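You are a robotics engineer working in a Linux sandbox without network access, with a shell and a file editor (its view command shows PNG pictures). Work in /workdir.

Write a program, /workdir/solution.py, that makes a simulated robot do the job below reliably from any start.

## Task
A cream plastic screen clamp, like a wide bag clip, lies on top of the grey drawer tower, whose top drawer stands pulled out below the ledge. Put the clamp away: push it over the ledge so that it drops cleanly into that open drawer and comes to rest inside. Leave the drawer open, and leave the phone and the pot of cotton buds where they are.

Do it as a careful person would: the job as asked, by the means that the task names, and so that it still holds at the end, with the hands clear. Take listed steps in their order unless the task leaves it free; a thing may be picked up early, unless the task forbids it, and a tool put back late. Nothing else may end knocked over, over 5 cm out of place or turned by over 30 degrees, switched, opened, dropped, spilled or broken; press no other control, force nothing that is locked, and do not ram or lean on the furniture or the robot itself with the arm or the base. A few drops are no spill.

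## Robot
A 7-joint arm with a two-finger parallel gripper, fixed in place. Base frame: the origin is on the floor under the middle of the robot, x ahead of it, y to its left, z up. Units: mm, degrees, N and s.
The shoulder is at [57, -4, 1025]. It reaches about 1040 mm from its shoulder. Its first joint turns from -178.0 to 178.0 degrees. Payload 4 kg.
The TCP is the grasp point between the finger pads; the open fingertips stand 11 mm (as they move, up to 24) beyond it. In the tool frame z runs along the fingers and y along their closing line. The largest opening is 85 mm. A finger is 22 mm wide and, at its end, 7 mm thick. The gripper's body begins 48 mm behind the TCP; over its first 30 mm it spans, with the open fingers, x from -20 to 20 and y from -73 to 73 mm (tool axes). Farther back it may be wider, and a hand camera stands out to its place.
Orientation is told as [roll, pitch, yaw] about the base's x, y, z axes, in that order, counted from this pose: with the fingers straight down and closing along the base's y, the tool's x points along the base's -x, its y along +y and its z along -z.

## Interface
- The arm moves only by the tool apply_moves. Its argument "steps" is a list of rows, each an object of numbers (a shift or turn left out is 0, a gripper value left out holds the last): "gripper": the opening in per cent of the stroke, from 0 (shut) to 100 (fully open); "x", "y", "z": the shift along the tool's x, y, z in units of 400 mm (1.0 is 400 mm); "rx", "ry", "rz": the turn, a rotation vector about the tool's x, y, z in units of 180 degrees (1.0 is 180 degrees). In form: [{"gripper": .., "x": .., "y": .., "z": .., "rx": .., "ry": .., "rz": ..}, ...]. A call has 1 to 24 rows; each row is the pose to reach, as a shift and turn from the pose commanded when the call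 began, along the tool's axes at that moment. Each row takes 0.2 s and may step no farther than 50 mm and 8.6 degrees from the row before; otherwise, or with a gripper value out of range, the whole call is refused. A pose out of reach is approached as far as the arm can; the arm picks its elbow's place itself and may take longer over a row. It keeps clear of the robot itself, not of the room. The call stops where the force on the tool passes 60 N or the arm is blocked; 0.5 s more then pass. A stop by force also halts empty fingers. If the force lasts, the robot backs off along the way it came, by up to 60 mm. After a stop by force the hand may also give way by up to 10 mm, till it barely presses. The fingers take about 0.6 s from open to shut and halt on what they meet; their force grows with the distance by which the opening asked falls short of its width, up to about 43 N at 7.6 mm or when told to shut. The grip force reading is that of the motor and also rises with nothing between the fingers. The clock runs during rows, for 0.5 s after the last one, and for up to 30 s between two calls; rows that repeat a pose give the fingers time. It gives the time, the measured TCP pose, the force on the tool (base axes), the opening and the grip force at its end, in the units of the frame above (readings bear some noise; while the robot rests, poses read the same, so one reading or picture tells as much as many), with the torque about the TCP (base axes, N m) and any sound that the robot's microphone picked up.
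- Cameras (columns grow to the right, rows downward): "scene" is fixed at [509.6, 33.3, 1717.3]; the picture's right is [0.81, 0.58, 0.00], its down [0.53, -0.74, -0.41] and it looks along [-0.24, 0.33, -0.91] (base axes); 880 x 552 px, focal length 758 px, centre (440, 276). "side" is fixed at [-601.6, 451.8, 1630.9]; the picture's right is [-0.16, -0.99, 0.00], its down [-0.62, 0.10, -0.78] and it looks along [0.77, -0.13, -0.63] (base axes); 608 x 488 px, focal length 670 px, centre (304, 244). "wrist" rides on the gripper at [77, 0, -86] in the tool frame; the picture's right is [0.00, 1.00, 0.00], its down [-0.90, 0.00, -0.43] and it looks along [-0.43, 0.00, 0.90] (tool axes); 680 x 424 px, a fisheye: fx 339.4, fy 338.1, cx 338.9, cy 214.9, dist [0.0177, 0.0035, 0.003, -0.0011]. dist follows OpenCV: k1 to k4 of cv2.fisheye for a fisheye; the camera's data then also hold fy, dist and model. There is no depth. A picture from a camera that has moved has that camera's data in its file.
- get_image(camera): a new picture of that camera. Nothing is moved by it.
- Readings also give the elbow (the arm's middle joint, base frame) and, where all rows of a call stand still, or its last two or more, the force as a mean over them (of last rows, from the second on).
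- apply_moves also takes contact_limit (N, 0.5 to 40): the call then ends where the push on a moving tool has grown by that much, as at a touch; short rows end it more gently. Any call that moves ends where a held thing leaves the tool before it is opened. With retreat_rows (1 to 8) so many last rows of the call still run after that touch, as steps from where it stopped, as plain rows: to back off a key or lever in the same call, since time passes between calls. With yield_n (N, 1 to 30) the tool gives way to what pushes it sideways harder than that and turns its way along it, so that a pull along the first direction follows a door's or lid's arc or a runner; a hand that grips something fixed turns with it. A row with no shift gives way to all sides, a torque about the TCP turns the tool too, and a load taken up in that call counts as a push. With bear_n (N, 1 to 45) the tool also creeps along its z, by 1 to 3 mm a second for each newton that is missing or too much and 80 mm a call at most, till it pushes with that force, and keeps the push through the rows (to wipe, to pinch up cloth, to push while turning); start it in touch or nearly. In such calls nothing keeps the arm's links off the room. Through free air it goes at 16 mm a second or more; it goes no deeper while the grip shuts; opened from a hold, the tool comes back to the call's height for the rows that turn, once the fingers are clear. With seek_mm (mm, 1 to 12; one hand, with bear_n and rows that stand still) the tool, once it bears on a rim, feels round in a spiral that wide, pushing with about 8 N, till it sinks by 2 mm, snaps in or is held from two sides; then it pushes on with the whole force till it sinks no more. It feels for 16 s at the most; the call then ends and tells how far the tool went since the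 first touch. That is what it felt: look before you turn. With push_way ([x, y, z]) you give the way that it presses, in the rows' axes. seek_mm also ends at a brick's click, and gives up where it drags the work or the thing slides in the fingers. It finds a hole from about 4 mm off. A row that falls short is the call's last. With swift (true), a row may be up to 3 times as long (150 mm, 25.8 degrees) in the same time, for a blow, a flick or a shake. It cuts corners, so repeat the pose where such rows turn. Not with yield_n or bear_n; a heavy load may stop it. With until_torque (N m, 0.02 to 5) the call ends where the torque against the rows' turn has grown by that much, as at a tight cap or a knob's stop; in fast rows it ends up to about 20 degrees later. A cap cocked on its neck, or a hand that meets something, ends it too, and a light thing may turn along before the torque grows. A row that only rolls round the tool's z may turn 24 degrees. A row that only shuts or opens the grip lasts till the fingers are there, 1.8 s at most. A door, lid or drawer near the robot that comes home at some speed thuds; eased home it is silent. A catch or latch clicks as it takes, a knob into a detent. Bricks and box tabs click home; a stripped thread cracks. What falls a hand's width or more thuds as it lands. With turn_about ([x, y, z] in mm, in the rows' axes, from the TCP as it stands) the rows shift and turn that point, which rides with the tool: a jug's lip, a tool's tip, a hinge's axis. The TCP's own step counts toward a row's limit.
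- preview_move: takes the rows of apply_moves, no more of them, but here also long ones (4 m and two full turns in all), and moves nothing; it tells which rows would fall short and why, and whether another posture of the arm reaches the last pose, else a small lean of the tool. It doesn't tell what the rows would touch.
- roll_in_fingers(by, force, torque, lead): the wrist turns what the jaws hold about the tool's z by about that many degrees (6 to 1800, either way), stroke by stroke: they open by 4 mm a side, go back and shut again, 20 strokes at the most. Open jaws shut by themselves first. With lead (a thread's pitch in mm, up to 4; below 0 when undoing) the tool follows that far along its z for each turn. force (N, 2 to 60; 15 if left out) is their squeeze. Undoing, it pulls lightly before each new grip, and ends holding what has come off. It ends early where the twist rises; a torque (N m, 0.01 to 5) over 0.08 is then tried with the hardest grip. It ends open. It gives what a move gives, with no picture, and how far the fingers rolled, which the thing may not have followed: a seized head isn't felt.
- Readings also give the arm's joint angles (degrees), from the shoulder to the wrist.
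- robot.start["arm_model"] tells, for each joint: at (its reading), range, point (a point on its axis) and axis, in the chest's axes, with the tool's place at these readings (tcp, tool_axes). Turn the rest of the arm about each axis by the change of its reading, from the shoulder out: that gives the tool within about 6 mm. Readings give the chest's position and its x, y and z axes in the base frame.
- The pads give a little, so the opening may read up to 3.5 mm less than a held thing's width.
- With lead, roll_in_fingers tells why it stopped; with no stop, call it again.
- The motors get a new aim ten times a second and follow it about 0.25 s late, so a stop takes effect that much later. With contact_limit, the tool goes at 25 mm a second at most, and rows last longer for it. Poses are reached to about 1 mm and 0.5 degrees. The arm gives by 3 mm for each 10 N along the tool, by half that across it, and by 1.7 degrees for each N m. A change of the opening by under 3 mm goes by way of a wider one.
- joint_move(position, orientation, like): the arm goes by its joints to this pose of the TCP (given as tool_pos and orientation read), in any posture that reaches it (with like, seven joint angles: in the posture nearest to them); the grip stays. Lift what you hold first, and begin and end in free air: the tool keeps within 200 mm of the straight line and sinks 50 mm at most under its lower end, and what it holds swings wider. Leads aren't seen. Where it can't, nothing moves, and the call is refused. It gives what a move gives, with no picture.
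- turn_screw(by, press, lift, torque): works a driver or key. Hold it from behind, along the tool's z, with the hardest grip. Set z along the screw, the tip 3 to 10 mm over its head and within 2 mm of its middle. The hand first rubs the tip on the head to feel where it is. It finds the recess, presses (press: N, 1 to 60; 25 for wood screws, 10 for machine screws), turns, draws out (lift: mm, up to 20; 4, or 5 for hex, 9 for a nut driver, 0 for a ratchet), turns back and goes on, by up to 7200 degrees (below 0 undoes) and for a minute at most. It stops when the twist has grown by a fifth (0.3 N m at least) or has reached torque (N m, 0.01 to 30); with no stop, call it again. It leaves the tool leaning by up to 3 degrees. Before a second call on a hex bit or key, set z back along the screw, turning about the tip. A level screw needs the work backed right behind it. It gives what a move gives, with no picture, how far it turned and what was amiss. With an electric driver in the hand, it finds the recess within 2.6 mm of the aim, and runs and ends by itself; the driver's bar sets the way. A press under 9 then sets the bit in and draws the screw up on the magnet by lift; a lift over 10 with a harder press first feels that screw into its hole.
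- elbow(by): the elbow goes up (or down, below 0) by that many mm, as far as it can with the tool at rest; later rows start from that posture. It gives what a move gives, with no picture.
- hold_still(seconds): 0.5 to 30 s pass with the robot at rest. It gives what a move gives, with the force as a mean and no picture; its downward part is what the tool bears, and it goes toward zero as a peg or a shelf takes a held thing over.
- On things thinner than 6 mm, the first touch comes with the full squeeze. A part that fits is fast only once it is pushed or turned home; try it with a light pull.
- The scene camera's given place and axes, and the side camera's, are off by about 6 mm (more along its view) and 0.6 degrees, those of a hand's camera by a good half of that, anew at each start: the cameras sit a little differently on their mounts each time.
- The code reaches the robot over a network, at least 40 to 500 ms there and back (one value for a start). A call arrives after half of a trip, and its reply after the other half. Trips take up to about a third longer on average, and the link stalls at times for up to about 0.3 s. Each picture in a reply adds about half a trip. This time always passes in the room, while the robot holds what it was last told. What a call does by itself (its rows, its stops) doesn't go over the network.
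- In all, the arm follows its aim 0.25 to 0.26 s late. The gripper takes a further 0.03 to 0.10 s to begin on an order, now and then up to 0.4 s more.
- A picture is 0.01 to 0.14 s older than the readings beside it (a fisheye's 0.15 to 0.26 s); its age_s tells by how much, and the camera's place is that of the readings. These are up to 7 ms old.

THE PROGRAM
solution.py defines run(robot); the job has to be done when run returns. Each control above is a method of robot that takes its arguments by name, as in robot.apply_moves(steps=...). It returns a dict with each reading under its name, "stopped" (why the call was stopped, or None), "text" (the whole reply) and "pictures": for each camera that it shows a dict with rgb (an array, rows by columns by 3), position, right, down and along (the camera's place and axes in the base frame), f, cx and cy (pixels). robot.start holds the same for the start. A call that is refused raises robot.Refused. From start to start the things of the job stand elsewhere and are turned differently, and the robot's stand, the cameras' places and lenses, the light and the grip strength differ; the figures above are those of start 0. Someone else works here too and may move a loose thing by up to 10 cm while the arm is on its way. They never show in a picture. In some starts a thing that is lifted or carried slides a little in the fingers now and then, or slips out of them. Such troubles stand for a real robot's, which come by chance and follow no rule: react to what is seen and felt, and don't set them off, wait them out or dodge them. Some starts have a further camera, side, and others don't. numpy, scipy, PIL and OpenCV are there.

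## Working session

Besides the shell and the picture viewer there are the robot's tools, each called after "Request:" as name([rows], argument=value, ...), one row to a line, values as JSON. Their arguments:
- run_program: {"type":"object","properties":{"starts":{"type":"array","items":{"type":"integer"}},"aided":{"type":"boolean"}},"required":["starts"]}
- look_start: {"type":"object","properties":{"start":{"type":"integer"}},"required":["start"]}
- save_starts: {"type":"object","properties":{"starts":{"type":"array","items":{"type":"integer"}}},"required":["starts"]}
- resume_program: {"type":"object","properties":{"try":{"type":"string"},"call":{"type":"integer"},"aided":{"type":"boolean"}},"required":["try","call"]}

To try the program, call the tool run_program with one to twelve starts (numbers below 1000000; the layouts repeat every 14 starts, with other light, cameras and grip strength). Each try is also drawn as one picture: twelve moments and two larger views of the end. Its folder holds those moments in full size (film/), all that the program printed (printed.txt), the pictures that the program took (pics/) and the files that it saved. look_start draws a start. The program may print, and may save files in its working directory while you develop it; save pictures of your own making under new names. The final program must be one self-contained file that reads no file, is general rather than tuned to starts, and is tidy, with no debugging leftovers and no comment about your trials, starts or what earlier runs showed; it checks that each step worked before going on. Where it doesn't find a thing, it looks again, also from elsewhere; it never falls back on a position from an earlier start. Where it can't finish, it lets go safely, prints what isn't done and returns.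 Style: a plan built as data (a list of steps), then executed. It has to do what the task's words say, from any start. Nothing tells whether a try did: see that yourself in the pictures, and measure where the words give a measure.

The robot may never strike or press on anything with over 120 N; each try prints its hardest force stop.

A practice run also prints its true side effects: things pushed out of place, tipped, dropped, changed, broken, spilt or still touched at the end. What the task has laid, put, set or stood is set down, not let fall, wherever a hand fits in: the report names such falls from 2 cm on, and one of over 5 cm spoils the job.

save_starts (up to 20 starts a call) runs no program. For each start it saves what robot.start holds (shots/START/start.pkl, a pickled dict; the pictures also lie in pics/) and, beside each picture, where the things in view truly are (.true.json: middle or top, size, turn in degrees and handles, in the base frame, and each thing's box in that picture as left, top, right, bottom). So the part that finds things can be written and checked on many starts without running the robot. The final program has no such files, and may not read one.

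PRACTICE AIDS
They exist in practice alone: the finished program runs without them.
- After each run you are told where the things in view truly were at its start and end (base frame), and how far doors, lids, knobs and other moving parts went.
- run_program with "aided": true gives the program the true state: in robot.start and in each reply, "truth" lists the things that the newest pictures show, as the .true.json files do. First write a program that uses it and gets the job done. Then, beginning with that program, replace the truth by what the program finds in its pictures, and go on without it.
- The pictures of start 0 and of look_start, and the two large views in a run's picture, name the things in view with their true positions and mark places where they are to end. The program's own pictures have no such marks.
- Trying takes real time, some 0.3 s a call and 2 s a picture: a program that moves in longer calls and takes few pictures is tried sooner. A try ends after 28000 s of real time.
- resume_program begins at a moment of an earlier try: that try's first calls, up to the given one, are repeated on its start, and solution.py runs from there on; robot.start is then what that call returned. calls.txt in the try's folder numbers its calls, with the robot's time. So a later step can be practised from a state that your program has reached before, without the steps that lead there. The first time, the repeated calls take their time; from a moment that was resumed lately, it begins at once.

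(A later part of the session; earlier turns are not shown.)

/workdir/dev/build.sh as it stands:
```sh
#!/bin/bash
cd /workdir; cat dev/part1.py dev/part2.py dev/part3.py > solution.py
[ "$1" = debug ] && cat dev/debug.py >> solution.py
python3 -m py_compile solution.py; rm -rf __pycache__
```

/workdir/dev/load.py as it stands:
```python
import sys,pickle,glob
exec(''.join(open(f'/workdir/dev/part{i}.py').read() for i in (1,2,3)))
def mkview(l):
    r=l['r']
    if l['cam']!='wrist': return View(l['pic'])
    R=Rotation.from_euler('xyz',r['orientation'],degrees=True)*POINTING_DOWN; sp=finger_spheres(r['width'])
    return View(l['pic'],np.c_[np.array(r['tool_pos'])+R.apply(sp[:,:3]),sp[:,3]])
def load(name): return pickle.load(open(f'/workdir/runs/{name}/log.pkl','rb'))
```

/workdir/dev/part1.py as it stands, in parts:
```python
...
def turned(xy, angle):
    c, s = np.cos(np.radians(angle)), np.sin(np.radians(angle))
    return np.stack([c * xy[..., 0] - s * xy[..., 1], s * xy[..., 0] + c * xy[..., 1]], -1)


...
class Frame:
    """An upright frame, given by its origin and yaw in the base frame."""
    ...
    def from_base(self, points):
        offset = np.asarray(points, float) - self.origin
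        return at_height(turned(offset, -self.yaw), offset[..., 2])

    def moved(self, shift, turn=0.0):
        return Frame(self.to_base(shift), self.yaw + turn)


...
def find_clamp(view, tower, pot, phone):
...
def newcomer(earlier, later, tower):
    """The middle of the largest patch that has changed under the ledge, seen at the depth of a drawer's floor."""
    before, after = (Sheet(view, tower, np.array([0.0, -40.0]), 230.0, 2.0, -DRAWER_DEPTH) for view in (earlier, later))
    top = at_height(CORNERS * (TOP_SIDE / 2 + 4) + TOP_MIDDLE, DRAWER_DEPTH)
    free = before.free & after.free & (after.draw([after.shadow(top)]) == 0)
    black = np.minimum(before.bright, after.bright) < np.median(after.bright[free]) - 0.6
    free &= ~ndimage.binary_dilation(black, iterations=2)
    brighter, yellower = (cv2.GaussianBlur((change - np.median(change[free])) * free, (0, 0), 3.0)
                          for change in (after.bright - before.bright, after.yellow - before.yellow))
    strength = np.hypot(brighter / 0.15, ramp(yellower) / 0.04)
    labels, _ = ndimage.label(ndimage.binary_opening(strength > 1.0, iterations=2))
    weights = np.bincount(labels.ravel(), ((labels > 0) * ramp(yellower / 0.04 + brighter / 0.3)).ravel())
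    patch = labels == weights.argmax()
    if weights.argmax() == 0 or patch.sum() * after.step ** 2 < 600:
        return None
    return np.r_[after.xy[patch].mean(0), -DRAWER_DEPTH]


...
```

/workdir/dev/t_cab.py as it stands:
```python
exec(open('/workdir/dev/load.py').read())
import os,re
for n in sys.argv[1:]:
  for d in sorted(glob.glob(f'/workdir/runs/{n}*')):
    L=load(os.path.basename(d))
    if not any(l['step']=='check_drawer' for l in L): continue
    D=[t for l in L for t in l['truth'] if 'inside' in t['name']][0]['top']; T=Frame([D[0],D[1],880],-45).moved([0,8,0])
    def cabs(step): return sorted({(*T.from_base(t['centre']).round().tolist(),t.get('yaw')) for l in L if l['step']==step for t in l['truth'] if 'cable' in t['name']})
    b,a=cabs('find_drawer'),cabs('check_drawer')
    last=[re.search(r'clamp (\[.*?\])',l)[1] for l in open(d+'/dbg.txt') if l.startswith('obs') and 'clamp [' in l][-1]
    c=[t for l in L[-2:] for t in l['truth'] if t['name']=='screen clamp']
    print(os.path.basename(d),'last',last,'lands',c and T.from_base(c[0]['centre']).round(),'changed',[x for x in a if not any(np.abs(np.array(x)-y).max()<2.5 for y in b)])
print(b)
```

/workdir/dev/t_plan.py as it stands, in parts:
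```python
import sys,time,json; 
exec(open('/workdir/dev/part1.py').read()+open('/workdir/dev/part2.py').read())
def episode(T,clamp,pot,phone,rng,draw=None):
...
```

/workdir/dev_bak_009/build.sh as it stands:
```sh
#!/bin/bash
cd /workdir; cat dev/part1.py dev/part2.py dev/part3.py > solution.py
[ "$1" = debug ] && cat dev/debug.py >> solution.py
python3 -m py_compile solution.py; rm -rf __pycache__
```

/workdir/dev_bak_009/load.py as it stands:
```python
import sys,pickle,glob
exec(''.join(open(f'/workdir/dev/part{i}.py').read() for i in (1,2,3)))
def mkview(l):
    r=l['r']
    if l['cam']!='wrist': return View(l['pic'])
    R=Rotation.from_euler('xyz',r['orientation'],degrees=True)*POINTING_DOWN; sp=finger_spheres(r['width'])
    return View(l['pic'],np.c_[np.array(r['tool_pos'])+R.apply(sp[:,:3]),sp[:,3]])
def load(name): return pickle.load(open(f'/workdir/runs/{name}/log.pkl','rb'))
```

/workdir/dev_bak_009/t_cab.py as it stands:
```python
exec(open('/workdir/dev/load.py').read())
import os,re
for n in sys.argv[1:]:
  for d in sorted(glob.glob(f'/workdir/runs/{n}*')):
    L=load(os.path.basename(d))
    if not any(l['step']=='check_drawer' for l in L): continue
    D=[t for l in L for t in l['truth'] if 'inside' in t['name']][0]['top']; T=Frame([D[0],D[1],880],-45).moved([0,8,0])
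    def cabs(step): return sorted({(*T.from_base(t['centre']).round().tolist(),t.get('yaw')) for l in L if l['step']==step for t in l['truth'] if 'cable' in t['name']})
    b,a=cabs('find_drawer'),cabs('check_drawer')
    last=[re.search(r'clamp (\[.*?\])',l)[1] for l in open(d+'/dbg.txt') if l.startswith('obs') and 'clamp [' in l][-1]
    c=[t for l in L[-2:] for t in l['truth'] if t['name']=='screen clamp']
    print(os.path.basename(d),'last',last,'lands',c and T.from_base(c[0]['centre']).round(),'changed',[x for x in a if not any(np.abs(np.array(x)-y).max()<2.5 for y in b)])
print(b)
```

View /tmp/a.png

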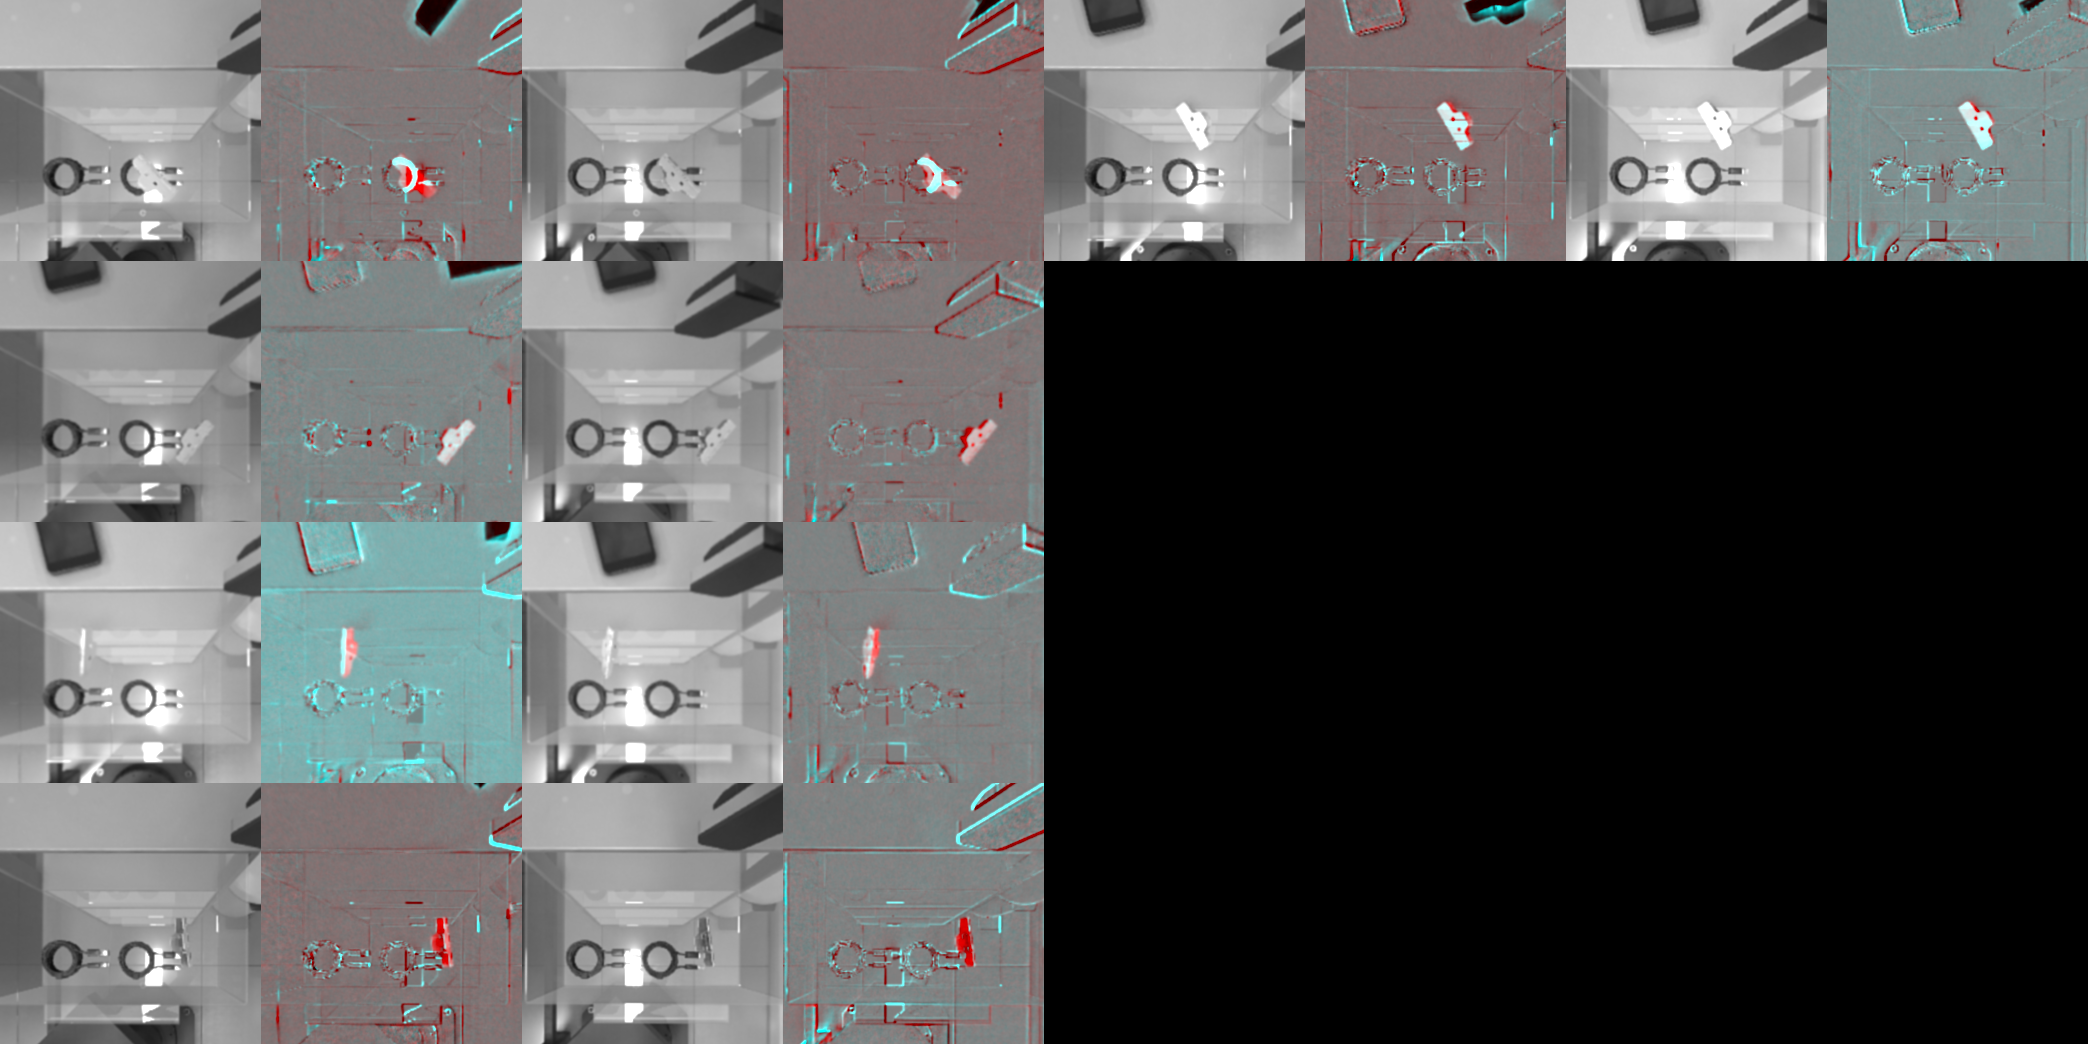

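```bash
cd /workdir && python3 - <<'E'
def sub(path, old, new):
    s=open(path).read(); assert s.count(old)==1,(path,old,s.count(old)); open(path,'w').write(s.replace(old,new))
sub('dev/part1.py','''    black = np.minimum(before.bright, after.bright) < np.median(after.bright[free]) - 0.6
    free &= ~ndimage.binary_dilation(black, iterations=2)
    brighter, yellower = (cv2.GaussianBlur((change - np.median(change[free])) * free, (0, 0), 3.0)
                          for change in (after.bright - before.bright, after.yellow - before.yellow))
''','''    was_black, is_black = (ndimage.binary_dilation(sheet.bright < np.median(sheet.bright[free]) - 0.6, iterations=2)
                           for sheet in (before, after))
    free &= ~is_black

    def change(old, new):
        difference = new - np.where(was_black, np.median(old[free]), old)
        return cv2.GaussianBlur((difference - np.median(difference[free])) * free, (0, 0), 3.0)

    brighter, yellower = change(before.bright, after.bright), change(before.yellow, after.yellow)
''')
E
python3 dev/t_fall.py 007 008 009
cat > dev/t_zshift.py <<'E'
exec(open('/workdir/dev/load.py').read())
import os,re
rows=[]
for n in sys.argv[1:]:
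  for d in sorted(glob.glob(f'/workdir/runs/{n}*')):
    L=load(os.path.basename(d)); txt=open(d+'/dbg.txt').read()
    felt=float(re.search(r'felt (\S+)',txt)[1]); out=[]
    for sh in (0,.5,1):
        E=[];C=[]
        for l in L:
            if l['step']!='push_clamp' or l['r']['tool_pos'][2]>915: continue
            t=[t for t in l['truth'] or [] if t['name']=='screen clamp']
            if not t or t[0]['tilt']>3: continue
            T=Frame(*l['tower']).moved([0,0,sh*felt]); c=t[0]; p=np.array(c['centre'],float); p[:2]+=turned(np.array([0,-5.5]),c['yaw'])
            f=find_clamp(mkview(l),T,None,None); e=f.pose[:2]-T.from_base(p)[:2]
            E.append(np.linalg.norm(e)); C.append(f.contrast)
        out.append((round(np.median(E),1),round(np.max(E),1),round(np.mean(C),2),round(np.min(C),2)))
    rows.append(out); print(os.path.basename(d),felt,[tuple(map(float,o)) for o in out],flush=True)
print(np.median(rows,0),np.mean(rows,0))
E
timeout 550 python3 dev/t_zshift.py 008 009
```

```text
007_start11 [  37.  -97. -202.] true (array([  35.,  -97., -195.]), 46) reverse None 0.2s
007_start2 [ -21.  -29. -195.] true (array([ -24.,  -23., -203.]), 0) reverse None 0.2s
007_start6 [  82.  -29. -208.] true (array([  85.,  -25., -201.]), 143) reverse None 0.2s
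008_start0 [ -29.  -64. -196.] true (array([ -30.,  -65., -189.]), 101) reverse None 0.2s
008_start1 [ 103. -108. -202.] true (array([  97., -105., -205.]), 37) reverse None 0.2s
008_start11 [  42.  -36. -210.] true (array([  45.,  -35., -206.]), 143) reverse None 0.2s
008_start3 [  55.  -29. -212.] true (array([  58.,  -30., -209.]), 143) reverse None 0.1s
008_start5 [  20.  -69. -196.] true (array([  22.,  -65., -186.]), 145) reverse None 0.1s
008_start6 [ -28.  -69. -207.] true (array([ -27.,  -74., -205.]), 0) reverse None 0.1s
008_start7 [   2.  -58. -202.] true (array([  -2.,  -60., -202.]), 149) reverse None 0.1s
008_start8 [  93.  -91. -207.] true (array([  91.,  -85., -205.]), 143) reverse None 0.1s
009_start28 [ -28.  -62. -207.] true (array([ -30.,  -66., -197.]), 143) reverse None 0.1s
009_start30 [  99.    5. -209.] true (array([ 101.,    2., -206.]), 143) reverse None 0.1s
009_start31 [ -26.  -81. -205.] true (array([ -27.,  -75., -196.]), 143) reverse None 0.1s
009_start32 [   5.   -8. -207.] true (array([  10.,  -12., -205.]), 143) reverse None 0.1s
009_start33 [ -83.  -49. -195.] true (array([ -87.,  -47., -190.]), 101) reverse None 0.1s
009_start35 [  14.  -70. -213.] true (array([  19.,  -68., -204.]), 143) reverse None 0.1s
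009_start37 [  45.   11. -219.] true (array([  44.,    9., -205.]), 143) reverse None 0.1s
009_start38 [  46. -145. -183.] true (array([  39., -148., -177.]), 0) reverse None 0.1s
009_start40 [  48.   14. -208.] true (array([  49.,   19., -199.]), 143) reverse None 0.1s
009_start41 [ 127. -148. -211.] true (array([ 122., -143., -196.]), 0) reverse None 0.1s
008_start0 2.3 [(166.9, 198.0, 0.62, 0.46), (158.5, 195.9, 0.61, 0.47), (163.7, 194.5, 0.58, 0.47)]
008_start1 -10.0 [(140.3, 168.6, 0.55, 0.16), (148.0, 185.6, 0.57, 0.2), (171.7, 181.2, 0.55, 0.18)]
008_start11 -2.2 [(1.6, 122.0, 0.74, 0.37), (2.1, 124.0, 0.76, 0.34), (2.7, 125.0, 0.75, 0.33)]
008_start3 -4.4 [(7.0, 125.4, 0.73, 0.45), (6.1, 123.4, 0.78, 0.45), (5.2, 124.8, 0.77, 0.36)]
008_start5 4.0 [(1.1, 127.4, 0.74, 0.54), (1.1, 133.2, 0.74, 0.56), (2.7, 124.3, 0.69, 0.61)]
008_start6 3.1 [(4.4, 162.6, 0.77, 0.52), (10.8, 161.2, 0.62, 0.28), (26.9, 159.8, 0.54, 0.22)]
008_start7 -4.9 [(0.7, 257.3, 0.73, 0.3), (1.6, 265.3, 0.76, 0.33), (2.9, 266.2, 0.73, 0.33)]
008_start8 -1.0 [(0.8, 0.8, 0.84, 0.83), (0.8, 0.8, 0.84, 0.83), (0.5, 0.7, 0.84, 0.83)]
009_start28 6.7 [(172.5, 201.3, 0.55, 0.5), (168.0, 195.5, 0.56, 0.5), (163.6, 190.5, 0.56, 0.49)]
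009_start30 -2.2 [(3.0, 10.5, 0.78, 0.62), (2.5, 6.9, 0.8, 0.68), (1.9, 3.4, 0.84, 0.74)]
009_start31 8.0 [(3.6, 145.0, 0.75, 0.28), (2.2, 122.7, 0.66, 0.27), (2.4, 122.4, 0.54, 0.33)]
009_start32 -1.2 [(94.8, 278.7, 0.55, 0.23), (94.8, 281.8, 0.58, 0.25), (94.7, 284.0, 0.56, 0.22)]
009_start33 0.4 [(4.2, 136.8, 0.69, 0.28), (4.2, 136.8, 0.69, 0.28), (4.0, 146.2, 0.68, 0.28)]
009_start35 0.1 [(8.4, 127.2, 0.72, 0.42), (8.4, 127.2, 0.72, 0.42), (8.4, 127.2, 0.72, 0.42)]
009_start37 -0.7 [(1.9, 4.8, 0.9, 0.85), (2.4, 285.1, 0.83, 0.34), (1.9, 286.1, 0.83, 0.33)]
009_start38 2.7 [(188.3, 193.4, 0.55, 0.27), (187.2, 212.4, 0.57, 0.32), (182.6, 192.3, 0.56, 0.27)]
009_start40 5.2 [(5.1, 5.7, 0.87, 0.85), (5.4, 6.1, 0.81, 0.79), (5.4, 6.1, 0.67, 0.64)]
009_start41 11.8 [(4.4, 166.2, 0.81, 0.62), (3.4, 160.6, 0.76, 0.62), (79.2, 190.1, 0.59, 0.26)]
[[  4.4   140.9     0.735   0.455]
 [  4.8   148.7     0.73    0.38 ]
 [  5.3   153.      0.675   0.33 ]] [[ 44.94444444 135.09444444   0.71611111   0.475     ]
 [ 44.86111111 151.36111111   0.70333333   0.44055556]
 [ 51.13333333 151.37777778   0.66666667   0.40611111]]
```

```bash
cd /workdir && dev/build.sh debug && wc -l solution.py
```

```text
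1023 solution.py
```

Request:
run_program(starts=[30,38,40,41,43,46,48,50], aided=true)

```text
start 30: the program ran to its end; ended at 88 s after 49 calls; force stops 0; side effects: none; picture: runs/010_start30/film.png
truly, at the start (base frame, mm): screen clamp middle [537.0, 373.0, 887.0], turned 21.0 degrees; top drawer tower drawer inside top [385.0, 343.0, 665.0], turned -45.0 degrees; clamp jaw middle [540.0, 367.0, 894.0], turned to -19.0 degrees (shut 0.0, open 20.0); phone middle [455.0, 549.0, 884.0], turned -31.0 degrees; cotton bud pot middle [636.0, 453.0, 927.0], turned -45.0 degrees; top drawer tower drawer middle [382.0, 339.0, 729.0], slid to 200.0 (shut 0.0, open 304.0); coiled cable middle [315.0, 224.0, 686.0], turned -47.0 degrees; bottle cap middle [0.0, 438.0, 923.0], turned -45.0 degrees; coiled cable middle [214.0, 327.0, 700.0], turned -44.0 degrees; coiled cable middle [315.0, 224.0, 672.0], turned -47.0 degrees; coiled cable middle [214.0, 327.0, 686.0], turned -44.0 degrees
truly, at the end (base frame, mm): screen clamp middle [441.0, 269.0, 676.0], turned -74.0 degrees; top drawer tower drawer inside top [385.0, 343.0, 665.0], turned -45.0 degrees; bottle cap middle [0.0, 438.0, 923.0], turned -45.0 degrees; phone middle [455.0, 549.0, 884.0], turned -31.0 degrees; top drawer tower drawer middle [382.0, 339.0, 729.0], slid to 200.0 (shut 0.0, open 304.0); cotton bud pot middle [636.0, 453.0, 927.0], turned -45.0 degrees; coiled cable middle [214.0, 327.0, 700.0], turned -44.0 degrees; coiled cable middle [315.0, 224.0, 686.0], turned -47.0 degrees
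truly, parts that move: clamp jaw turns from 0 (shut) to 20 (open) degrees: -19 at the start, -19 to -19 on the way, -19 at the end; top drawer tower drawer slides from 0 (shut) to 304 (open) mm: 200 at the start, 200 to 200 on the way, 200 at the end; bath lid turns from 0 (shut) to 100 (open) degrees: -0 at the start, -0 to -0 on the way, -0 at the end; start key slides from 0 (shut) to 2 (open) mm: -0 at the start, -0 to -0 on the way, -0 at the end; second drawer tower drawer slides from 0 (shut) to 304 (open) mm: 0 at the start, 0 to 0 on the way, 0 at the end; power key slides from 0 (shut) to 1 (open) mm: -0 at the start, -0 to -0 on the way, -0 at the end
The clamp lies in the open drawer.

start 38: the program ran to its end; ended at 133 s after 67 calls; force stops 0; side effects: none; picture: runs/010_start38/film.png
truly, at the start (base frame, mm): screen clamp middle [517.0, 355.0, 887.0], turned 8.0 degrees; top drawer tower drawer inside top [385.0, 343.0, 665.0], turned -45.0 degrees; bottle cap middle [0.0, 438.0, 923.0], turned -45.0 degrees; water bottle middle [0.0, 438.0, 844.0], turned -45.0 degrees; bath lid middle [108.0, 624.0, 877.0], turned to -0.0 degrees (shut 0.0, open 100.0); start key middle [92.0, 557.0, 787.0], slid to -0.0 (shut 0.0, open 2.0)
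truly, at the end (base frame, mm): screen clamp middle [406.0, 317.0, 676.0], turned -50.0 degrees; top drawer tower drawer inside top [385.0, 343.0, 665.0], turned -45.0 degrees; bottle cap middle [0.0, 438.0, 923.0], turned -45.0 degrees; top drawer tower drawer middle [382.0, 339.0, 729.0], slid to 200.0 (shut 0.0, open 304.0); phone middle [500.0, 542.0, 884.0], turned -31.0 degrees; cotton bud pot middle [636.0, 453.0, 927.0], turned -45.0 degrees; coiled cable middle [214.0, 327.0, 700.0], turned -44.0 degrees; coiled cable middle [315.0, 224.0, 686.0], turned -47.0 degrees
truly, parts that move: bath lid turns from 0 (shut) to 100 (open) degrees: -0 at the start, -0 to -0 on the way, -0 at the end; start key slides from 0 (shut) to 2 (open) mm: -0 at the start, -0 to -0 on the way, -0 at the end; clamp jaw turns from 0 (shut) to 20 (open) degrees: -19 at the start, -19 to -19 on the way, -19 at the end; top drawer tower drawer slides from 0 (shut) to 304 (open) mm: 200 at the start, 200 to 200 on the way, 200 at the end; second drawer tower drawer slides from 0 (shut) to 304 (open) mm: 0 at the start, 0 to 0 on the way, 0 at the end; power key slides from 0 (shut) to 1 (open) mm: -0 at the start, -0 to -0 on the way, -0 at the end; bottom right spares cabinet drawer slides from 0 (shut) to 125 (open) mm: 0 at the start, 0 to 0 on the way, 0 at the end; third right spares cabinet drawer slides from 0 (shut) to 125 (open) mm: 0 at the start, 0 to 0 on the way, 0 at the end
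The clamp lies in the open drawer.

start 40: the program ran to its end; ended at 77 s after 38 calls; force stops 0; side effects: none; picture: runs/010_start40/film.png
truly, at the start (base frame, mm): screen clamp middle [468.0, 351.0, 887.0], turned -40.0 degrees; top drawer tower drawer inside top [350.0, 378.0, 665.0], turned -45.0 degrees; clamp jaw middle [464.0, 346.0, 894.0], turned to -19.0 degrees (shut 0.0, open 20.0); cotton bud pot middle [601.0, 488.0, 927.0], turned -45.0 degrees; top drawer tower drawer middle [346.0, 375.0, 729.0], slid to 200.0 (shut 0.0, open 304.0); coiled cable middle [280.0, 259.0, 686.0], turned -46.0 degrees
truly, at the end (base frame, mm): screen clamp middle [444.0, 376.0, 672.0], turned -90.0 degrees; top drawer tower drawer inside top [350.0, 378.0, 665.0], turned -45.0 degrees; bottle cap middle [-36.0, 474.0, 923.0], turned -45.0 degrees; top drawer tower drawer middle [346.0, 375.0, 729.0], slid to 200.0 (shut 0.0, open 304.0); phone middle [384.0, 620.0, 884.0], turned -31.0 degrees; coiled cable middle [178.0, 363.0, 700.0], turned -44.0 degrees; coiled cable middle [280.0, 259.0, 686.0], turned -46.0 degrees; cotton bud pot middle [601.0, 488.0, 927.0], turned -45.0 degrees; water bottle middle [-36.0, 474.0, 844.0], turned -45.0 degrees
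truly, parts that move: clamp jaw turns from 0 (shut) to 20 (open) degrees: -19 at the start, -19 to -19 on the way, -19 at the end; top drawer tower drawer slides from 0 (shut) to 304 (open) mm: 200 at the start, 200 to 200 on the way, 200 at the end; bath lid turns from 0 (shut) to 100 (open) degrees: -0 at the start, -0 to -0 on the way, -0 at the end; start key slides from 0 (shut) to 2 (open) mm: -0 at the start, -0 to -0 on the way, -0 at the end; second drawer tower drawer slides from 0 (shut) to 304 (open) mm: 0 at the start, 0 to 0 on the way, 0 at the end; power key slides from 0 (shut) to 1 (open) mm: -0 at the start, -0 to -0 on the way, -0 at the end
The clamp lies in the open drawer.

start 41: the program ran to its end; ended at 122 s after 77 calls; force stops 0; side effects: none; picture: runs/010_start41/film.png
truly, at the start (base frame, mm): screen clamp middle [525.0, 280.0, 887.0], turned -33.0 degrees; top drawer tower drawer inside top [350.0, 307.0, 665.0], turned -45.0 degrees; clamp jaw middle [521.0, 275.0, 894.0], turned to -19.0 degrees (shut 0.0, open 20.0); phone middle [397.0, 440.0, 884.0], turned -31.0 degrees; cotton bud pot middle [601.0, 417.0, 927.0], turned -45.0 degrees; top drawer tower drawer middle [346.0, 304.0, 729.0], slid to 200.0 (shut 0.0, open 304.0)
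truly, at the end (base frame, mm): screen clamp middle [385.0, 249.0, 676.0], turned -52.0 degrees; top drawer tower drawer inside top [350.0, 307.0, 665.0], turned -45.0 degrees; phone middle [397.0, 440.0, 884.0], turned -31.0 degrees; bottle cap middle [-36.0, 403.0, 923.0], turned -45.0 degrees; top drawer tower drawer middle [346.0, 304.0, 729.0], slid to 200.0 (shut 0.0, open 304.0); coiled cable middle [178.0, 292.0, 700.0], turned -44.0 degrees; coiled cable middle [280.0, 188.0, 686.0], turned -46.0 degrees; cotton bud pot middle [601.0, 417.0, 927.0], turned -45.0 degrees; water bottle middle [-36.0, 403.0, 844.0], turned -45.0 degrees; coiled cable middle [178.0, 292.0, 686.0], turned -44.0 degrees; coiled cable middle [280.0, 188.0, 672.0], turned -46.0 degrees
truly, parts that move: clamp jaw turns from 0 (shut) to 20 (open) degrees: -19 at the start, -19 to -19 on the way, -19 at the end; top drawer tower drawer slides from 0 (shut) to 304 (open) mm: 200 at the start, 200 to 200 on the way, 200 at the end; second drawer tower drawer slides from 0 (shut) to 304 (open) mm: 0 at the start, 0 to 0 on the way, 0 at the end; bath lid turns from 0 (shut) to 100 (open) degrees: -0 at the start, -0 to -0 on the way, -0 at the end; power key slides from 0 (shut) to 1 (open) mm: -0 at the start, -0 to -0 on the way, -0 at the end; bottom right spares cabinet drawer slides from 0 (shut) to 125 (open) mm: 0 at the start, 0 to 0 on the way, 0 at the end; third right spares cabinet drawer slides from 0 (shut) to 125 (open) mm: 0 at the start, 0 to 0 on the way, 0 at the end
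The clamp lies in the open drawer.

start 43: the program ran to its end; ended at 113 s after 64 calls; force stops 0; side effects: none; picture: runs/010_start43/film.png
truly, at the start (base frame, mm): screen clamp middle [557.0, 296.0, 887.0], turned 1.0 degrees; top drawer tower drawer inside top [350.0, 307.0, 665.0], turned -45.0 degrees; clamp jaw middle [557.0, 289.0, 894.0], turned to -19.0 degrees (shut 0.0, open 20.0); phone middle [470.0, 463.0, 884.0], turned -31.0 degrees; cotton bud pot middle [601.0, 417.0, 927.0], turned -45.0 degrees; top drawer tower drawer middle [346.0, 304.0, 729.0], slid to 200.0 (shut 0.0, open 304.0)
truly, at the end (base frame, mm): screen clamp middle [360.0, 163.0, 682.0], turned -137.0 degrees; top drawer tower drawer inside top [350.0, 307.0, 665.0], turned -45.0 degrees; bottle cap middle [-36.0, 403.0, 923.0], turned -45.0 degrees; phone middle [470.0, 463.0, 884.0], turned -31.0 degrees; top drawer tower drawer middle [346.0, 304.0, 729.0], slid to 200.0 (shut 0.0, open 304.0); coiled cable middle [178.0, 292.0, 700.0], turned -44.0 degrees; cotton bud pot middle [601.0, 417.0, 927.0], turned -45.0 degrees; coiled cable middle [280.0, 188.0, 686.0], turned -47.0 degrees
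truly, parts that move: clamp jaw turns from 0 (shut) to 20 (open) degrees: -19 at the start, -19 to -19 on the way, -19 at the end; top drawer tower drawer slides from 0 (shut) to 304 (open) mm: 200 at the start, 200 to 200 on the way, 200 at the end; second drawer tower drawer slides from 0 (shut) to 304 (open) mm: 0 at the start, 0 to 0 on the way, 0 at the end; power key slides from 0 (shut) to 1 (open) mm: -0 at the start, -0 to -0 on the way, -0 at the end
The clamp lies in the open drawer.

start 46: the program ran to its end; ended at 68 s after 40 calls; force stops 0; side effects: none; picture: runs/010_start46/film.png
truly, at the start (base frame, mm): screen clamp middle [533.0, 348.0, 887.0], turned -8.0 degrees; top drawer tower drawer inside top [420.0, 378.0, 665.0], turned -45.0 degrees; bottle cap middle [35.0, 474.0, 923.0], turned -45.0 degrees; water bottle middle [35.0, 474.0, 844.0], turned -45.0 degrees; bath lid middle [143.0, 659.0, 877.0], turned to -0.0 degrees (shut 0.0, open 100.0); start key middle [127.0, 593.0, 787.0], slid to -0.0 (shut 0.0, open 2.0)
truly, at the end (base frame, mm): screen clamp middle [439.0, 240.0, 672.0], turned 66.0 degrees; top drawer tower drawer inside top [420.0, 378.0, 665.0], turned -45.0 degrees; phone middle [537.0, 538.0, 884.0], turned -31.0 degrees; bottle cap middle [35.0, 474.0, 923.0], turned -45.0 degrees; top drawer tower drawer middle [417.0, 375.0, 729.0], slid to 199.9 (shut 0.0, open 304.0); cotton bud pot middle [672.0, 488.0, 927.0], turned -45.0 degrees; coiled cable middle [343.0, 260.0, 686.0], turned -55.0 degrees; coiled cable middle [249.0, 363.0, 700.0], turned -44.0 degrees
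truly, parts that move: bath lid turns from 0 (shut) to 100 (open) degrees: -0 at the start, -0 to -0 on the way, -0 at the end; start key slides from 0 (shut) to 2 (open) mm: -0 at the start, -0 to -0 on the way, -0 at the end; clamp jaw turns from 0 (shut) to 20 (open) degrees: -19 at the start, -19 to -19 on the way, -19 at the end; top drawer tower drawer slides from 0 (shut) to 304 (open) mm: 200 at the start, 199.9 to 200 on the way, 199.9 at the end; second drawer tower drawer slides from 0 (shut) to 304 (open) mm: 0 at the start, 0 to 0 on the way, 0 at the end; power key slides from 0 (shut) to 1 (open) mm: -0 at the start, -0 to -0 on the way, -0 at the end
The clamp lies in the open drawer.

start 48: the program ran to its end; ended at 109 s after 60 calls; force stops 0; side effects: none; picture: runs/010_start48/film.png
truly, at the start (base frame, mm): screen clamp middle [484.0, 340.0, 887.0], turned 167.0 degrees; top drawer tower drawer inside top [350.0, 378.0, 665.0], turned -45.0 degrees; clamp jaw middle [485.0, 347.0, 894.0], turned to -19.0 degrees (shut 0.0, open 20.0)
truly, at the end (base frame, mm): screen clamp middle [365.0, 250.0, 672.0], turned -28.0 degrees; top drawer tower drawer inside top [350.0, 378.0, 665.0], turned -45.0 degrees; phone middle [416.0, 529.0, 884.0], turned -31.0 degrees; bottle cap middle [-36.0, 474.0, 923.0], turned -45.0 degrees; top drawer tower drawer middle [346.0, 375.0, 729.0], slid to 200.0 (shut 0.0, open 304.0); cotton bud pot middle [601.0, 488.0, 927.0], turned -45.0 degrees; coiled cable middle [178.0, 363.0, 700.0], turned -44.0 degrees; coiled cable middle [280.0, 259.0, 686.0], turned -47.0 degrees
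truly, parts that move: clamp jaw turns from 0 (shut) to 20 (open) degrees: -19 at the start, -19 to -19 on the way, -19 at the end; top drawer tower drawer slides from 0 (shut) to 304 (open) mm: 200 at the start, 200 to 200 on the way, 200 at the end; second drawer tower drawer slides from 0 (shut) to 304 (open) mm: 0 at the start, 0 to 0 on the way, 0 at the end; power key slides from 0 (shut) to 1 (open) mm: -0 at the start, -0 to -0 on the way, -0 at the end
The clamp lies in the open drawer.

start 50: the program ran to its end; ended at 81 s after 45 calls; force stops 0; side effects: none; picture: runs/010_start50/film.png
truly, at the start (base frame, mm): screen clamp middle [462.0, 326.0, 887.0], turned 165.0 degrees; top drawer tower drawer inside top [385.0, 343.0, 665.0], turned -45.0 degrees; clamp jaw middle [463.0, 333.0, 894.0], turned to -19.0 degrees (shut 0.0, open 20.0); phone middle [427.0, 577.0, 884.0], turned -31.0 degrees; bottle cap middle [0.0, 438.0, 923.0], turned -45.0 degrees; top drawer tower drawer middle [382.0, 339.0, 729.0], slid to 200.0 (shut 0.0, open 304.0); bath lid middle [108.0, 624.0, 877.0], turned to -0.0 degrees (shut 0.0, open 100.0); water bottle middle [0.0, 438.0, 844.0], turned -45.0 degrees; cotton bud pot middle [636.0, 453.0, 927.0], turned -45.0 degrees; coiled cable middle [214.0, 327.0, 700.0], turned -44.0 degrees; start key middle [92.0, 557.0, 787.0], slid to -0.0 (shut 0.0, open 2.0); coiled cable middle [214.0, 327.0, 686.0], turned -44.0 degrees; ultrasonic bath middle [109.0, 626.0, 816.0], turned -45.0 degrees; coiled cable middle [315.0, 224.0, 686.0], turned -46.0 degrees; coiled cable middle [214.0, 327.0, 672.0], turned -44.0 degrees; coiled cable middle [315.0, 224.0, 672.0], turned -46.0 degrees
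truly, at the end (base frame, mm): screen clamp middle [406.0, 247.0, 672.0], turned 44.0 degrees; top drawer tower drawer inside top [385.0, 343.0, 665.0], turned -45.0 degrees; bottle cap middle [0.0, 438.0, 923.0], turned -45.0 degrees; top drawer tower drawer middle [382.0, 339.0, 729.0], slid to 200.0 (shut 0.0, open 304.0); phone middle [427.0, 577.0, 884.0], turned -31.0 degrees; coiled cable middle [214.0, 327.0, 700.0], turned -44.0 degrees; coiled cable middle [311.0, 213.0, 686.0], turned -48.0 degrees; cotton bud pot middle [636.0, 453.0, 927.0], turned -45.0 degrees
truly, parts that move: clamp jaw turns from 0 (shut) to 20 (open) degrees: -19 at the start, -19 to -19 on the way, -19 at the end; top drawer tower drawer slides from 0 (shut) to 304 (open) mm: 200 at the start, 200 to 200 on the way, 200 at the end; bath lid turns from 0 (shut) to 100 (open) degrees: -0 at the start, -0 to -0 on the way, -0 at the end; start key slides from 0 (shut) to 2 (open) mm: -0 at the start, -0 to -0 on the way, -0 at the end; power key slides from 0 (shut) to 1 (open) mm: -0 at the start, -0 to -0 on the way, -0 at the end; second drawer tower drawer slides from 0 (shut) to 304 (open) mm: 0 at the start, 0 to 0 on the way, 0 at the end
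The clamp lies in the open drawer.
```

```bash
cd /workdir && python3 dev/sum.py 010; python3 dev/t_cab.py 010; for s in 30 38 40 41 43 46 48 50; do echo "== $s"; grep -A5 LAST runs/010_start$s/dbg.txt | grep -v "^obs" | cut -c1-230 | tail -7; done
```

```text
## 010_start30 | drawer ((0.60305184), (200.0)) felt -2.4 879.8 check [91.5, -17.5, -212.8] top ['0.56', '0.44']
  maxerr [3.2, 2.1, 2.4] pushes 6 fresh ['8.0'] last ['[48.0, 5.0, 28.0]']
  min found 0.74/0.73 missed [('17', '0.05/1.00')]
    apply_moves 29.5 [439.2, 351.1, 921.9] h17.9 ['stopped in row 11: the force on the tool changed by as much as was asked; the commanded pose now lies on the r']
    apply_moves 74.7 [444.1, 317.2, 908.0] h2.5 ['heard: thud']
## 010_start38 | drawer ((0.43544796), (200.0)) felt 2.6 880.0 check [34.9, -10.1, -204.3] top ['0.58', '0.46']
  maxerr [42.1, 58.5, 2.7] pushes 12 fresh ['8.0', '15.0', '8.0'] last ['[36.0, 19.0, 16.0]']
  min found 0.20/0.57 missed [('23', '0.06/0.93'), ('24', '0.06/0.96'), ('25', '0.08/1.00'), ('26', '0.06/0.94'), ('27', '0.05/1.00')]
## 010_start40 | drawer ((0.43513128), (200.0)) felt 5.2 880.0 check [72.1, 41.2, -218.3] top ['0.46', '0.42']
  maxerr [3.7, 5.5, 1.8] pushes 4 fresh ['0.0'] last ['[80.0, 16.0, 10.0]']
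  min found 0.08/0.71 missed [('13', '0.07/0.90')]
    apply_moves 64.6 [399.2, 344.7, 932.7] h28.6 ['heard: thud']
## 010_start41 | drawer ((0.5673647), (200.0)) felt 11.7 879.7 check [65.5, -24.0, -209.9] top ['0.53', '0.45']
  maxerr [5.5, 35.0, 4.3] pushes 13 fresh ['0.0', '0.0', '0.0', '8.0'] last ['[60.0, 37.0, 12.0]']
  min found 0.40/0.33 missed [('15', '0.37/0.26'), ('16', '0.68/0.25'), ('27', '0.07/0.92'), ('28', '0.06/1.00'), ('29', '0.09/0.61'), ('30', '0.06/0.91'), ('31', '0.11/1.00')]
    apply_moves 99.3 [408.7, 293.8, 909.2] h3.6 ['stopped in row 14: the force on the tool changed by as much as was asked; the commanded pose now lies on the r']
## 010_start43 | drawer ((0.6135344), (200.0)) felt -2.7 879.9 check [106.6, -101.5, -194.6] top ['0.54', '0.46']
  maxerr [3.4, 6.9, 2.1] pushes 11 fresh ['8.0', '0.0', '0.0'] last ['[54.0, 10.0, 22.0]']
  min found 0.05/0.99 missed [('19', '0.44/0.53'), ('25', '0.09/0.81')]
    apply_moves 102.1 [397.5, 279.6, 931.4] h27.4 ['heard: thud']
## 010_start46 | drawer ((0.53364277), (200.0)) felt 7.5 879.8 check [116.4, -91.4, -207.8] top ['0.46', '0.43']
  maxerr [5.0, 5.1, 2.7] pushes 5 fresh ['8.0'] last ['[80.0, 9.0, 10.0]']
  min found 0.07/0.84 missed [('14', '0.32/0.33')]
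    apply_moves 55.8 [486.6, 341.0, 908.0] h2.4 ['heard: thud']
## 010_start48 | drawer ((0.38881612), (196.0)) felt -5.5 880.1 check [107.9, -91.8, -202.1] top ['0.48', '0.43']
  maxerr [4.3, 2.3, 1.5] pushes 8 fresh ['0.0', '0.0', '0.0'] last ['[39.0, 5.0, 214.0]']
  min found 0.34/0.32 missed [('13', '0.43/0.51'), ('18', '0.41/0.42'), ('23', '0.06/1.00')]
    apply_moves 95.8 [413.2, 341.6, 907.2] h3.1 ['heard: thud']
## 010_start50 | drawer ((0.5284361), (200.0)) felt 0.5 879.7 check [88.9, -59.4, -208.4] top ['0.46', '0.43']
  maxerr [6.1, 6.2, 1.1] pushes 8 fresh ['0.0'] last ['[-15.0, 9.0, 210.0]']
  min found 0.05/1.00 missed [('17', '0.07/0.94')]
    apply_moves 69.8 [409.9, 345.0, 906.3] h2.3 ['heard: thud']
010_start30 last [48.0, 5.0, 28.0] lands [  92.  -21. -204.] changed []
010_start38 last [36.0, 19.0, 16.0] lands [  33.  -12. -204.] changed []
010_start40 last [80.0, 16.0, 10.0] lands [  68.   57. -208.] changed []
010_start41 last [60.0, 37.0, 12.0] lands [  66.  -24. -204.] changed []
010_start43 last [54.0, 10.0, 22.0] lands [ 109. -103. -198.] changed []
010_start46 last [80.0, 9.0, 10.0] lands [ 111.  -92. -208.] changed [(29.0, -146.0, -194.0, -55.0)]
010_start48 last [39.0, 5.0, 214.0] lands [ 101.  -88. -208.] changed [(35.0, -142.0, -194.0, -47.0)]
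010_start50 last [-15.0, 9.0, 210.0] lands [  83.  -61. -208.] changed [(40.0, -152.0, -194.0, -48.0)]
[(-110.0, -140.0, -180.0, -44.0), (35.0, -142.0, -194.0, -46.0)]
== 30
push ([66.3, 38.1], [61.3, 16.2], 'LAST', 'side', 170.0, 'lean', 8.0, '')
    apply_moves 74.7 [444.1, 317.2, 908.0] h2.5 F [-0.7, 0.1, 0.2] J [39, 28, 0, 97, 0, 46, 130] ['mean force: [-0.27, -0.04, 0.2]', 'heard: thud']
    apply_moves 77.5 [433.4, 309.9, 932.7] h27.2 F [0.1, -0.1, -0.4] J [39, 24, 0, 97, 0, 49, 129] ['mean force: [0.07, 0.05, 0.11]']
    apply_moves 79.4 [431.3, 312.0, 1025.8] h120.3 F [-0.5, 0.1, 0.4] J [40, 19, 0, 87, 0, 65, 129] ['mean force: [0.22, 0.18, 0.2]']
    apply_moves 81.9 [475.0, 390.7, 1126.9] h219.6 F [-0.4, -0.1, -0.6] J [29, 33, 1, 51, -28, 93, 106] ['mean force: [0.19, 0.12, 0.81]']
== 38
push ([59.4, 45.8], [36.2, 10.3], 'LAST', 'side', 194.2, 'lean', 8.0, '')
    apply_moves 105.0 [425.0, 329.3, 908.4] h2.9 F [-0.1, -1.5, 1.0] J [38, 27, -6, 98, 6, 46, 146] ['mean force: [0.15, -0.45, 1.76]']
    apply_moves 107.6 [412.8, 327.4, 932.5] h27.0 F [0.1, -0.1, 0.9] J [39, 24, -6, 97, 5, 49, 145] ['mean force: [-0.22, -0.19, 0.13]']
    apply_moves 109.6 [413.5, 325.9, 1025.2] h119.7 F [0.4, 0.2, 0.4] J [37, 19, -8, 87, 5, 65, 147] ['mean force: [0.14, 0.0, 0.36]']
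    apply_moves 112.9 [480.7, 389.1, 1121.1] h213.9 F [-0.2, 0.1, -0.5] J [27, 34, -2, 51, -25, 93, 105] ['mean force: [0.06, 0.13, -0.1]']
== 40
push ([101.1, 45.4], [71.6, 18.5], 'LAST', 'side', 182.4, 'lean', 0.0, '')
    apply_moves 61.8 [411.4, 344.2, 906.8] h2.7 F [-0.5, 0.4, 1.0] J [43, 32, -1, 89, 0, 57, 137] ['mean force: [0.08, -0.26, 1.57]']
    apply_moves 64.6 [399.2, 344.7, 932.7] h28.6 F [0.5, -0.2, -0.6] J [44, 29, -1, 89, 0, 61, 136] ['mean force: [-0.13, -0.25, -0.17]', 'heard: thud']
    apply_moves 66.7 [398.8, 344.7, 1025.5] h121.4 F [-0.6, 0.0, -0.2] J [44, 24, 0, 78, 0, 76, 136] ['mean force: [-0.24, -0.11, 0.46]']
    apply_moves 69.8 [438.6, 420.7, 1119.9] h212.7 F [-0.3, 0.5, 0.9] J [33, 31, 0, 57, -28, 88, 103] ['mean force: [0.19, 0.08, 0.08]']
== 41
push ([103.9, 103.6], [90.0, 65.3], '', 'side', 195.3, 'lean', 0.0, 'fresh')
--
push ([69.8, 69.2], [51.9, 22.5], 'LAST', 'side', 181.8, 'lean', 8.0, '')
    apply_moves 99.3 [408.7, 293.8, 909.2] h3.6 F [-1.2, 0.5, 0.4] J [35, 23, -6, 105, 5, 43, 136] ['stopped in row 14: the force on the tool changed by as much as was asked; the commanded pose now lies on the r']
    apply_moves 101.7 [398.6, 289.5, 933.7] h28.1 F [-0.3, -0.2, -0.2] J [35, 20, -7, 104, 5, 47, 136] ['mean force: [-0.16, -0.28, -0.09]']
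    apply_moves 103.5 [397.9, 289.1, 1025.0] h119.4 F [0.2, 0.2, -0.6] J [33, 14, -9, 94, 3, 63, 137] ['mean force: [-0.18, -0.34, 0.41]']
    apply_moves 106.3 [460.4, 374.6, 1116.9] h210.1 F [0.4, 0.6, 0.6] J [27, 35, -3, 50, -24, 98, 102] ['mean force: [-0.26, 0.01, 0.18]']
== 43
push ([69.9, 45.4], [60.4, 19.6], 'LAST', 'side', 197.3, 'lean', 0.0, '')
    apply_moves 99.7 [408.7, 285.2, 906.8] h2.8 F [0.6, -0.4, 2.4] J [34, 27, -6, 97, 3, 54, 154] ['mean force: [1.02, -0.08, 1.77]']
    apply_moves 102.1 [397.5, 279.6, 931.4] h27.4 F [0.4, 0.7, -0.7] J [34, 24, -7, 97, 3, 58, 154] ['mean force: [-0.14, -0.03, -0.12]', 'heard: thud']
    apply_moves 104.0 [397.3, 280.5, 1023.7] h119.7 F [0.7, -0.3, -0.3] J [35, 19, -6, 87, 2, 73, 155] ['mean force: [-0.17, -0.51, 0.77]']
    apply_moves 107.2 [449.0, 363.1, 1128.4] h221.4 F [0.6, -0.3, -0.2] J [29, 30, 2, 56, -27, 95, 106] ['mean force: [0.17, 0.2, 0.23]']
== 46
push ([103.8, 33.6], [72.7, 12.7], 'LAST', 'side', 191.4, 'lean', 8.0, '')
    apply_moves 55.8 [486.6, 341.0, 908.0] h2.4 F [-0.2, -0.8, -0.8] J [38, 35, -5, 83, 12, 57, 142] ['mean force: [0.04, 0.09, -0.24]', 'heard: thud']
    apply_moves 58.4 [474.5, 343.3, 933.3] h27.7 F [-0.3, -0.1, 0.4] J [39, 33, -6, 82, 11, 60, 141] ['mean force: [-0.16, 0.05, -0.02]']
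    apply_moves 60.2 [474.5, 345.0, 1025.2] h119.6 F [0.4, 0.4, 0.1] J [40, 29, -6, 71, 10, 74, 144] ['mean force: [-0.15, 0.21, 0.26]']
    apply_moves 63.2 [496.4, 406.6, 1113.3] h205.9 F [-0.7, 0.8, -1.1] J [25, 34, -7, 54, -24, 84, 108] ['mean force: [0.25, 0.11, 0.77]']
== 48
    apply_moves 91.2 [457.6, 346.7, 908.0] h3.9 F [0.1, -0.9, 0.0] J [41, 36, 0, 80, 0, 62, 144] ['mean force: [0.23, 0.02, -0.13]']
--
push ([99.9, 48.4], [71.9, 13.2], 'LAST', 'side', 185.8, 'lean', 0.0, '')
    apply_moves 95.8 [413.2, 341.6, 907.2] h3.1 F [-0.2, 0.4, -0.4] J [44, 32, 1, 89, -1, 59, 142] ['mean force: [0.09, 0.35, -0.1]', 'heard: thud']
    apply_moves 98.2 [400.6, 340.4, 931.6] h27.5 F [-0.7, -1.2, -0.4] J [45, 29, 0, 89, 0, 61, 141] ['mean force: [-0.08, -0.07, -0.02]']
    apply_moves 100.1 [400.3, 340.4, 1022.5] h118.4 F [0.4, 0.0, 0.6] J [44, 25, 0, 78, 0, 76, 140] ['mean force: [-0.06, -0.1, 0.21]']
    apply_moves 102.9 [444.2, 421.1, 1130.1] h222.9 F [-1.8, 0.7, 0.3] J [34, 32, 3, 53, -30, 91, 103] ['mean force: [0.16, 0.33, 0.32]']
== 50
```

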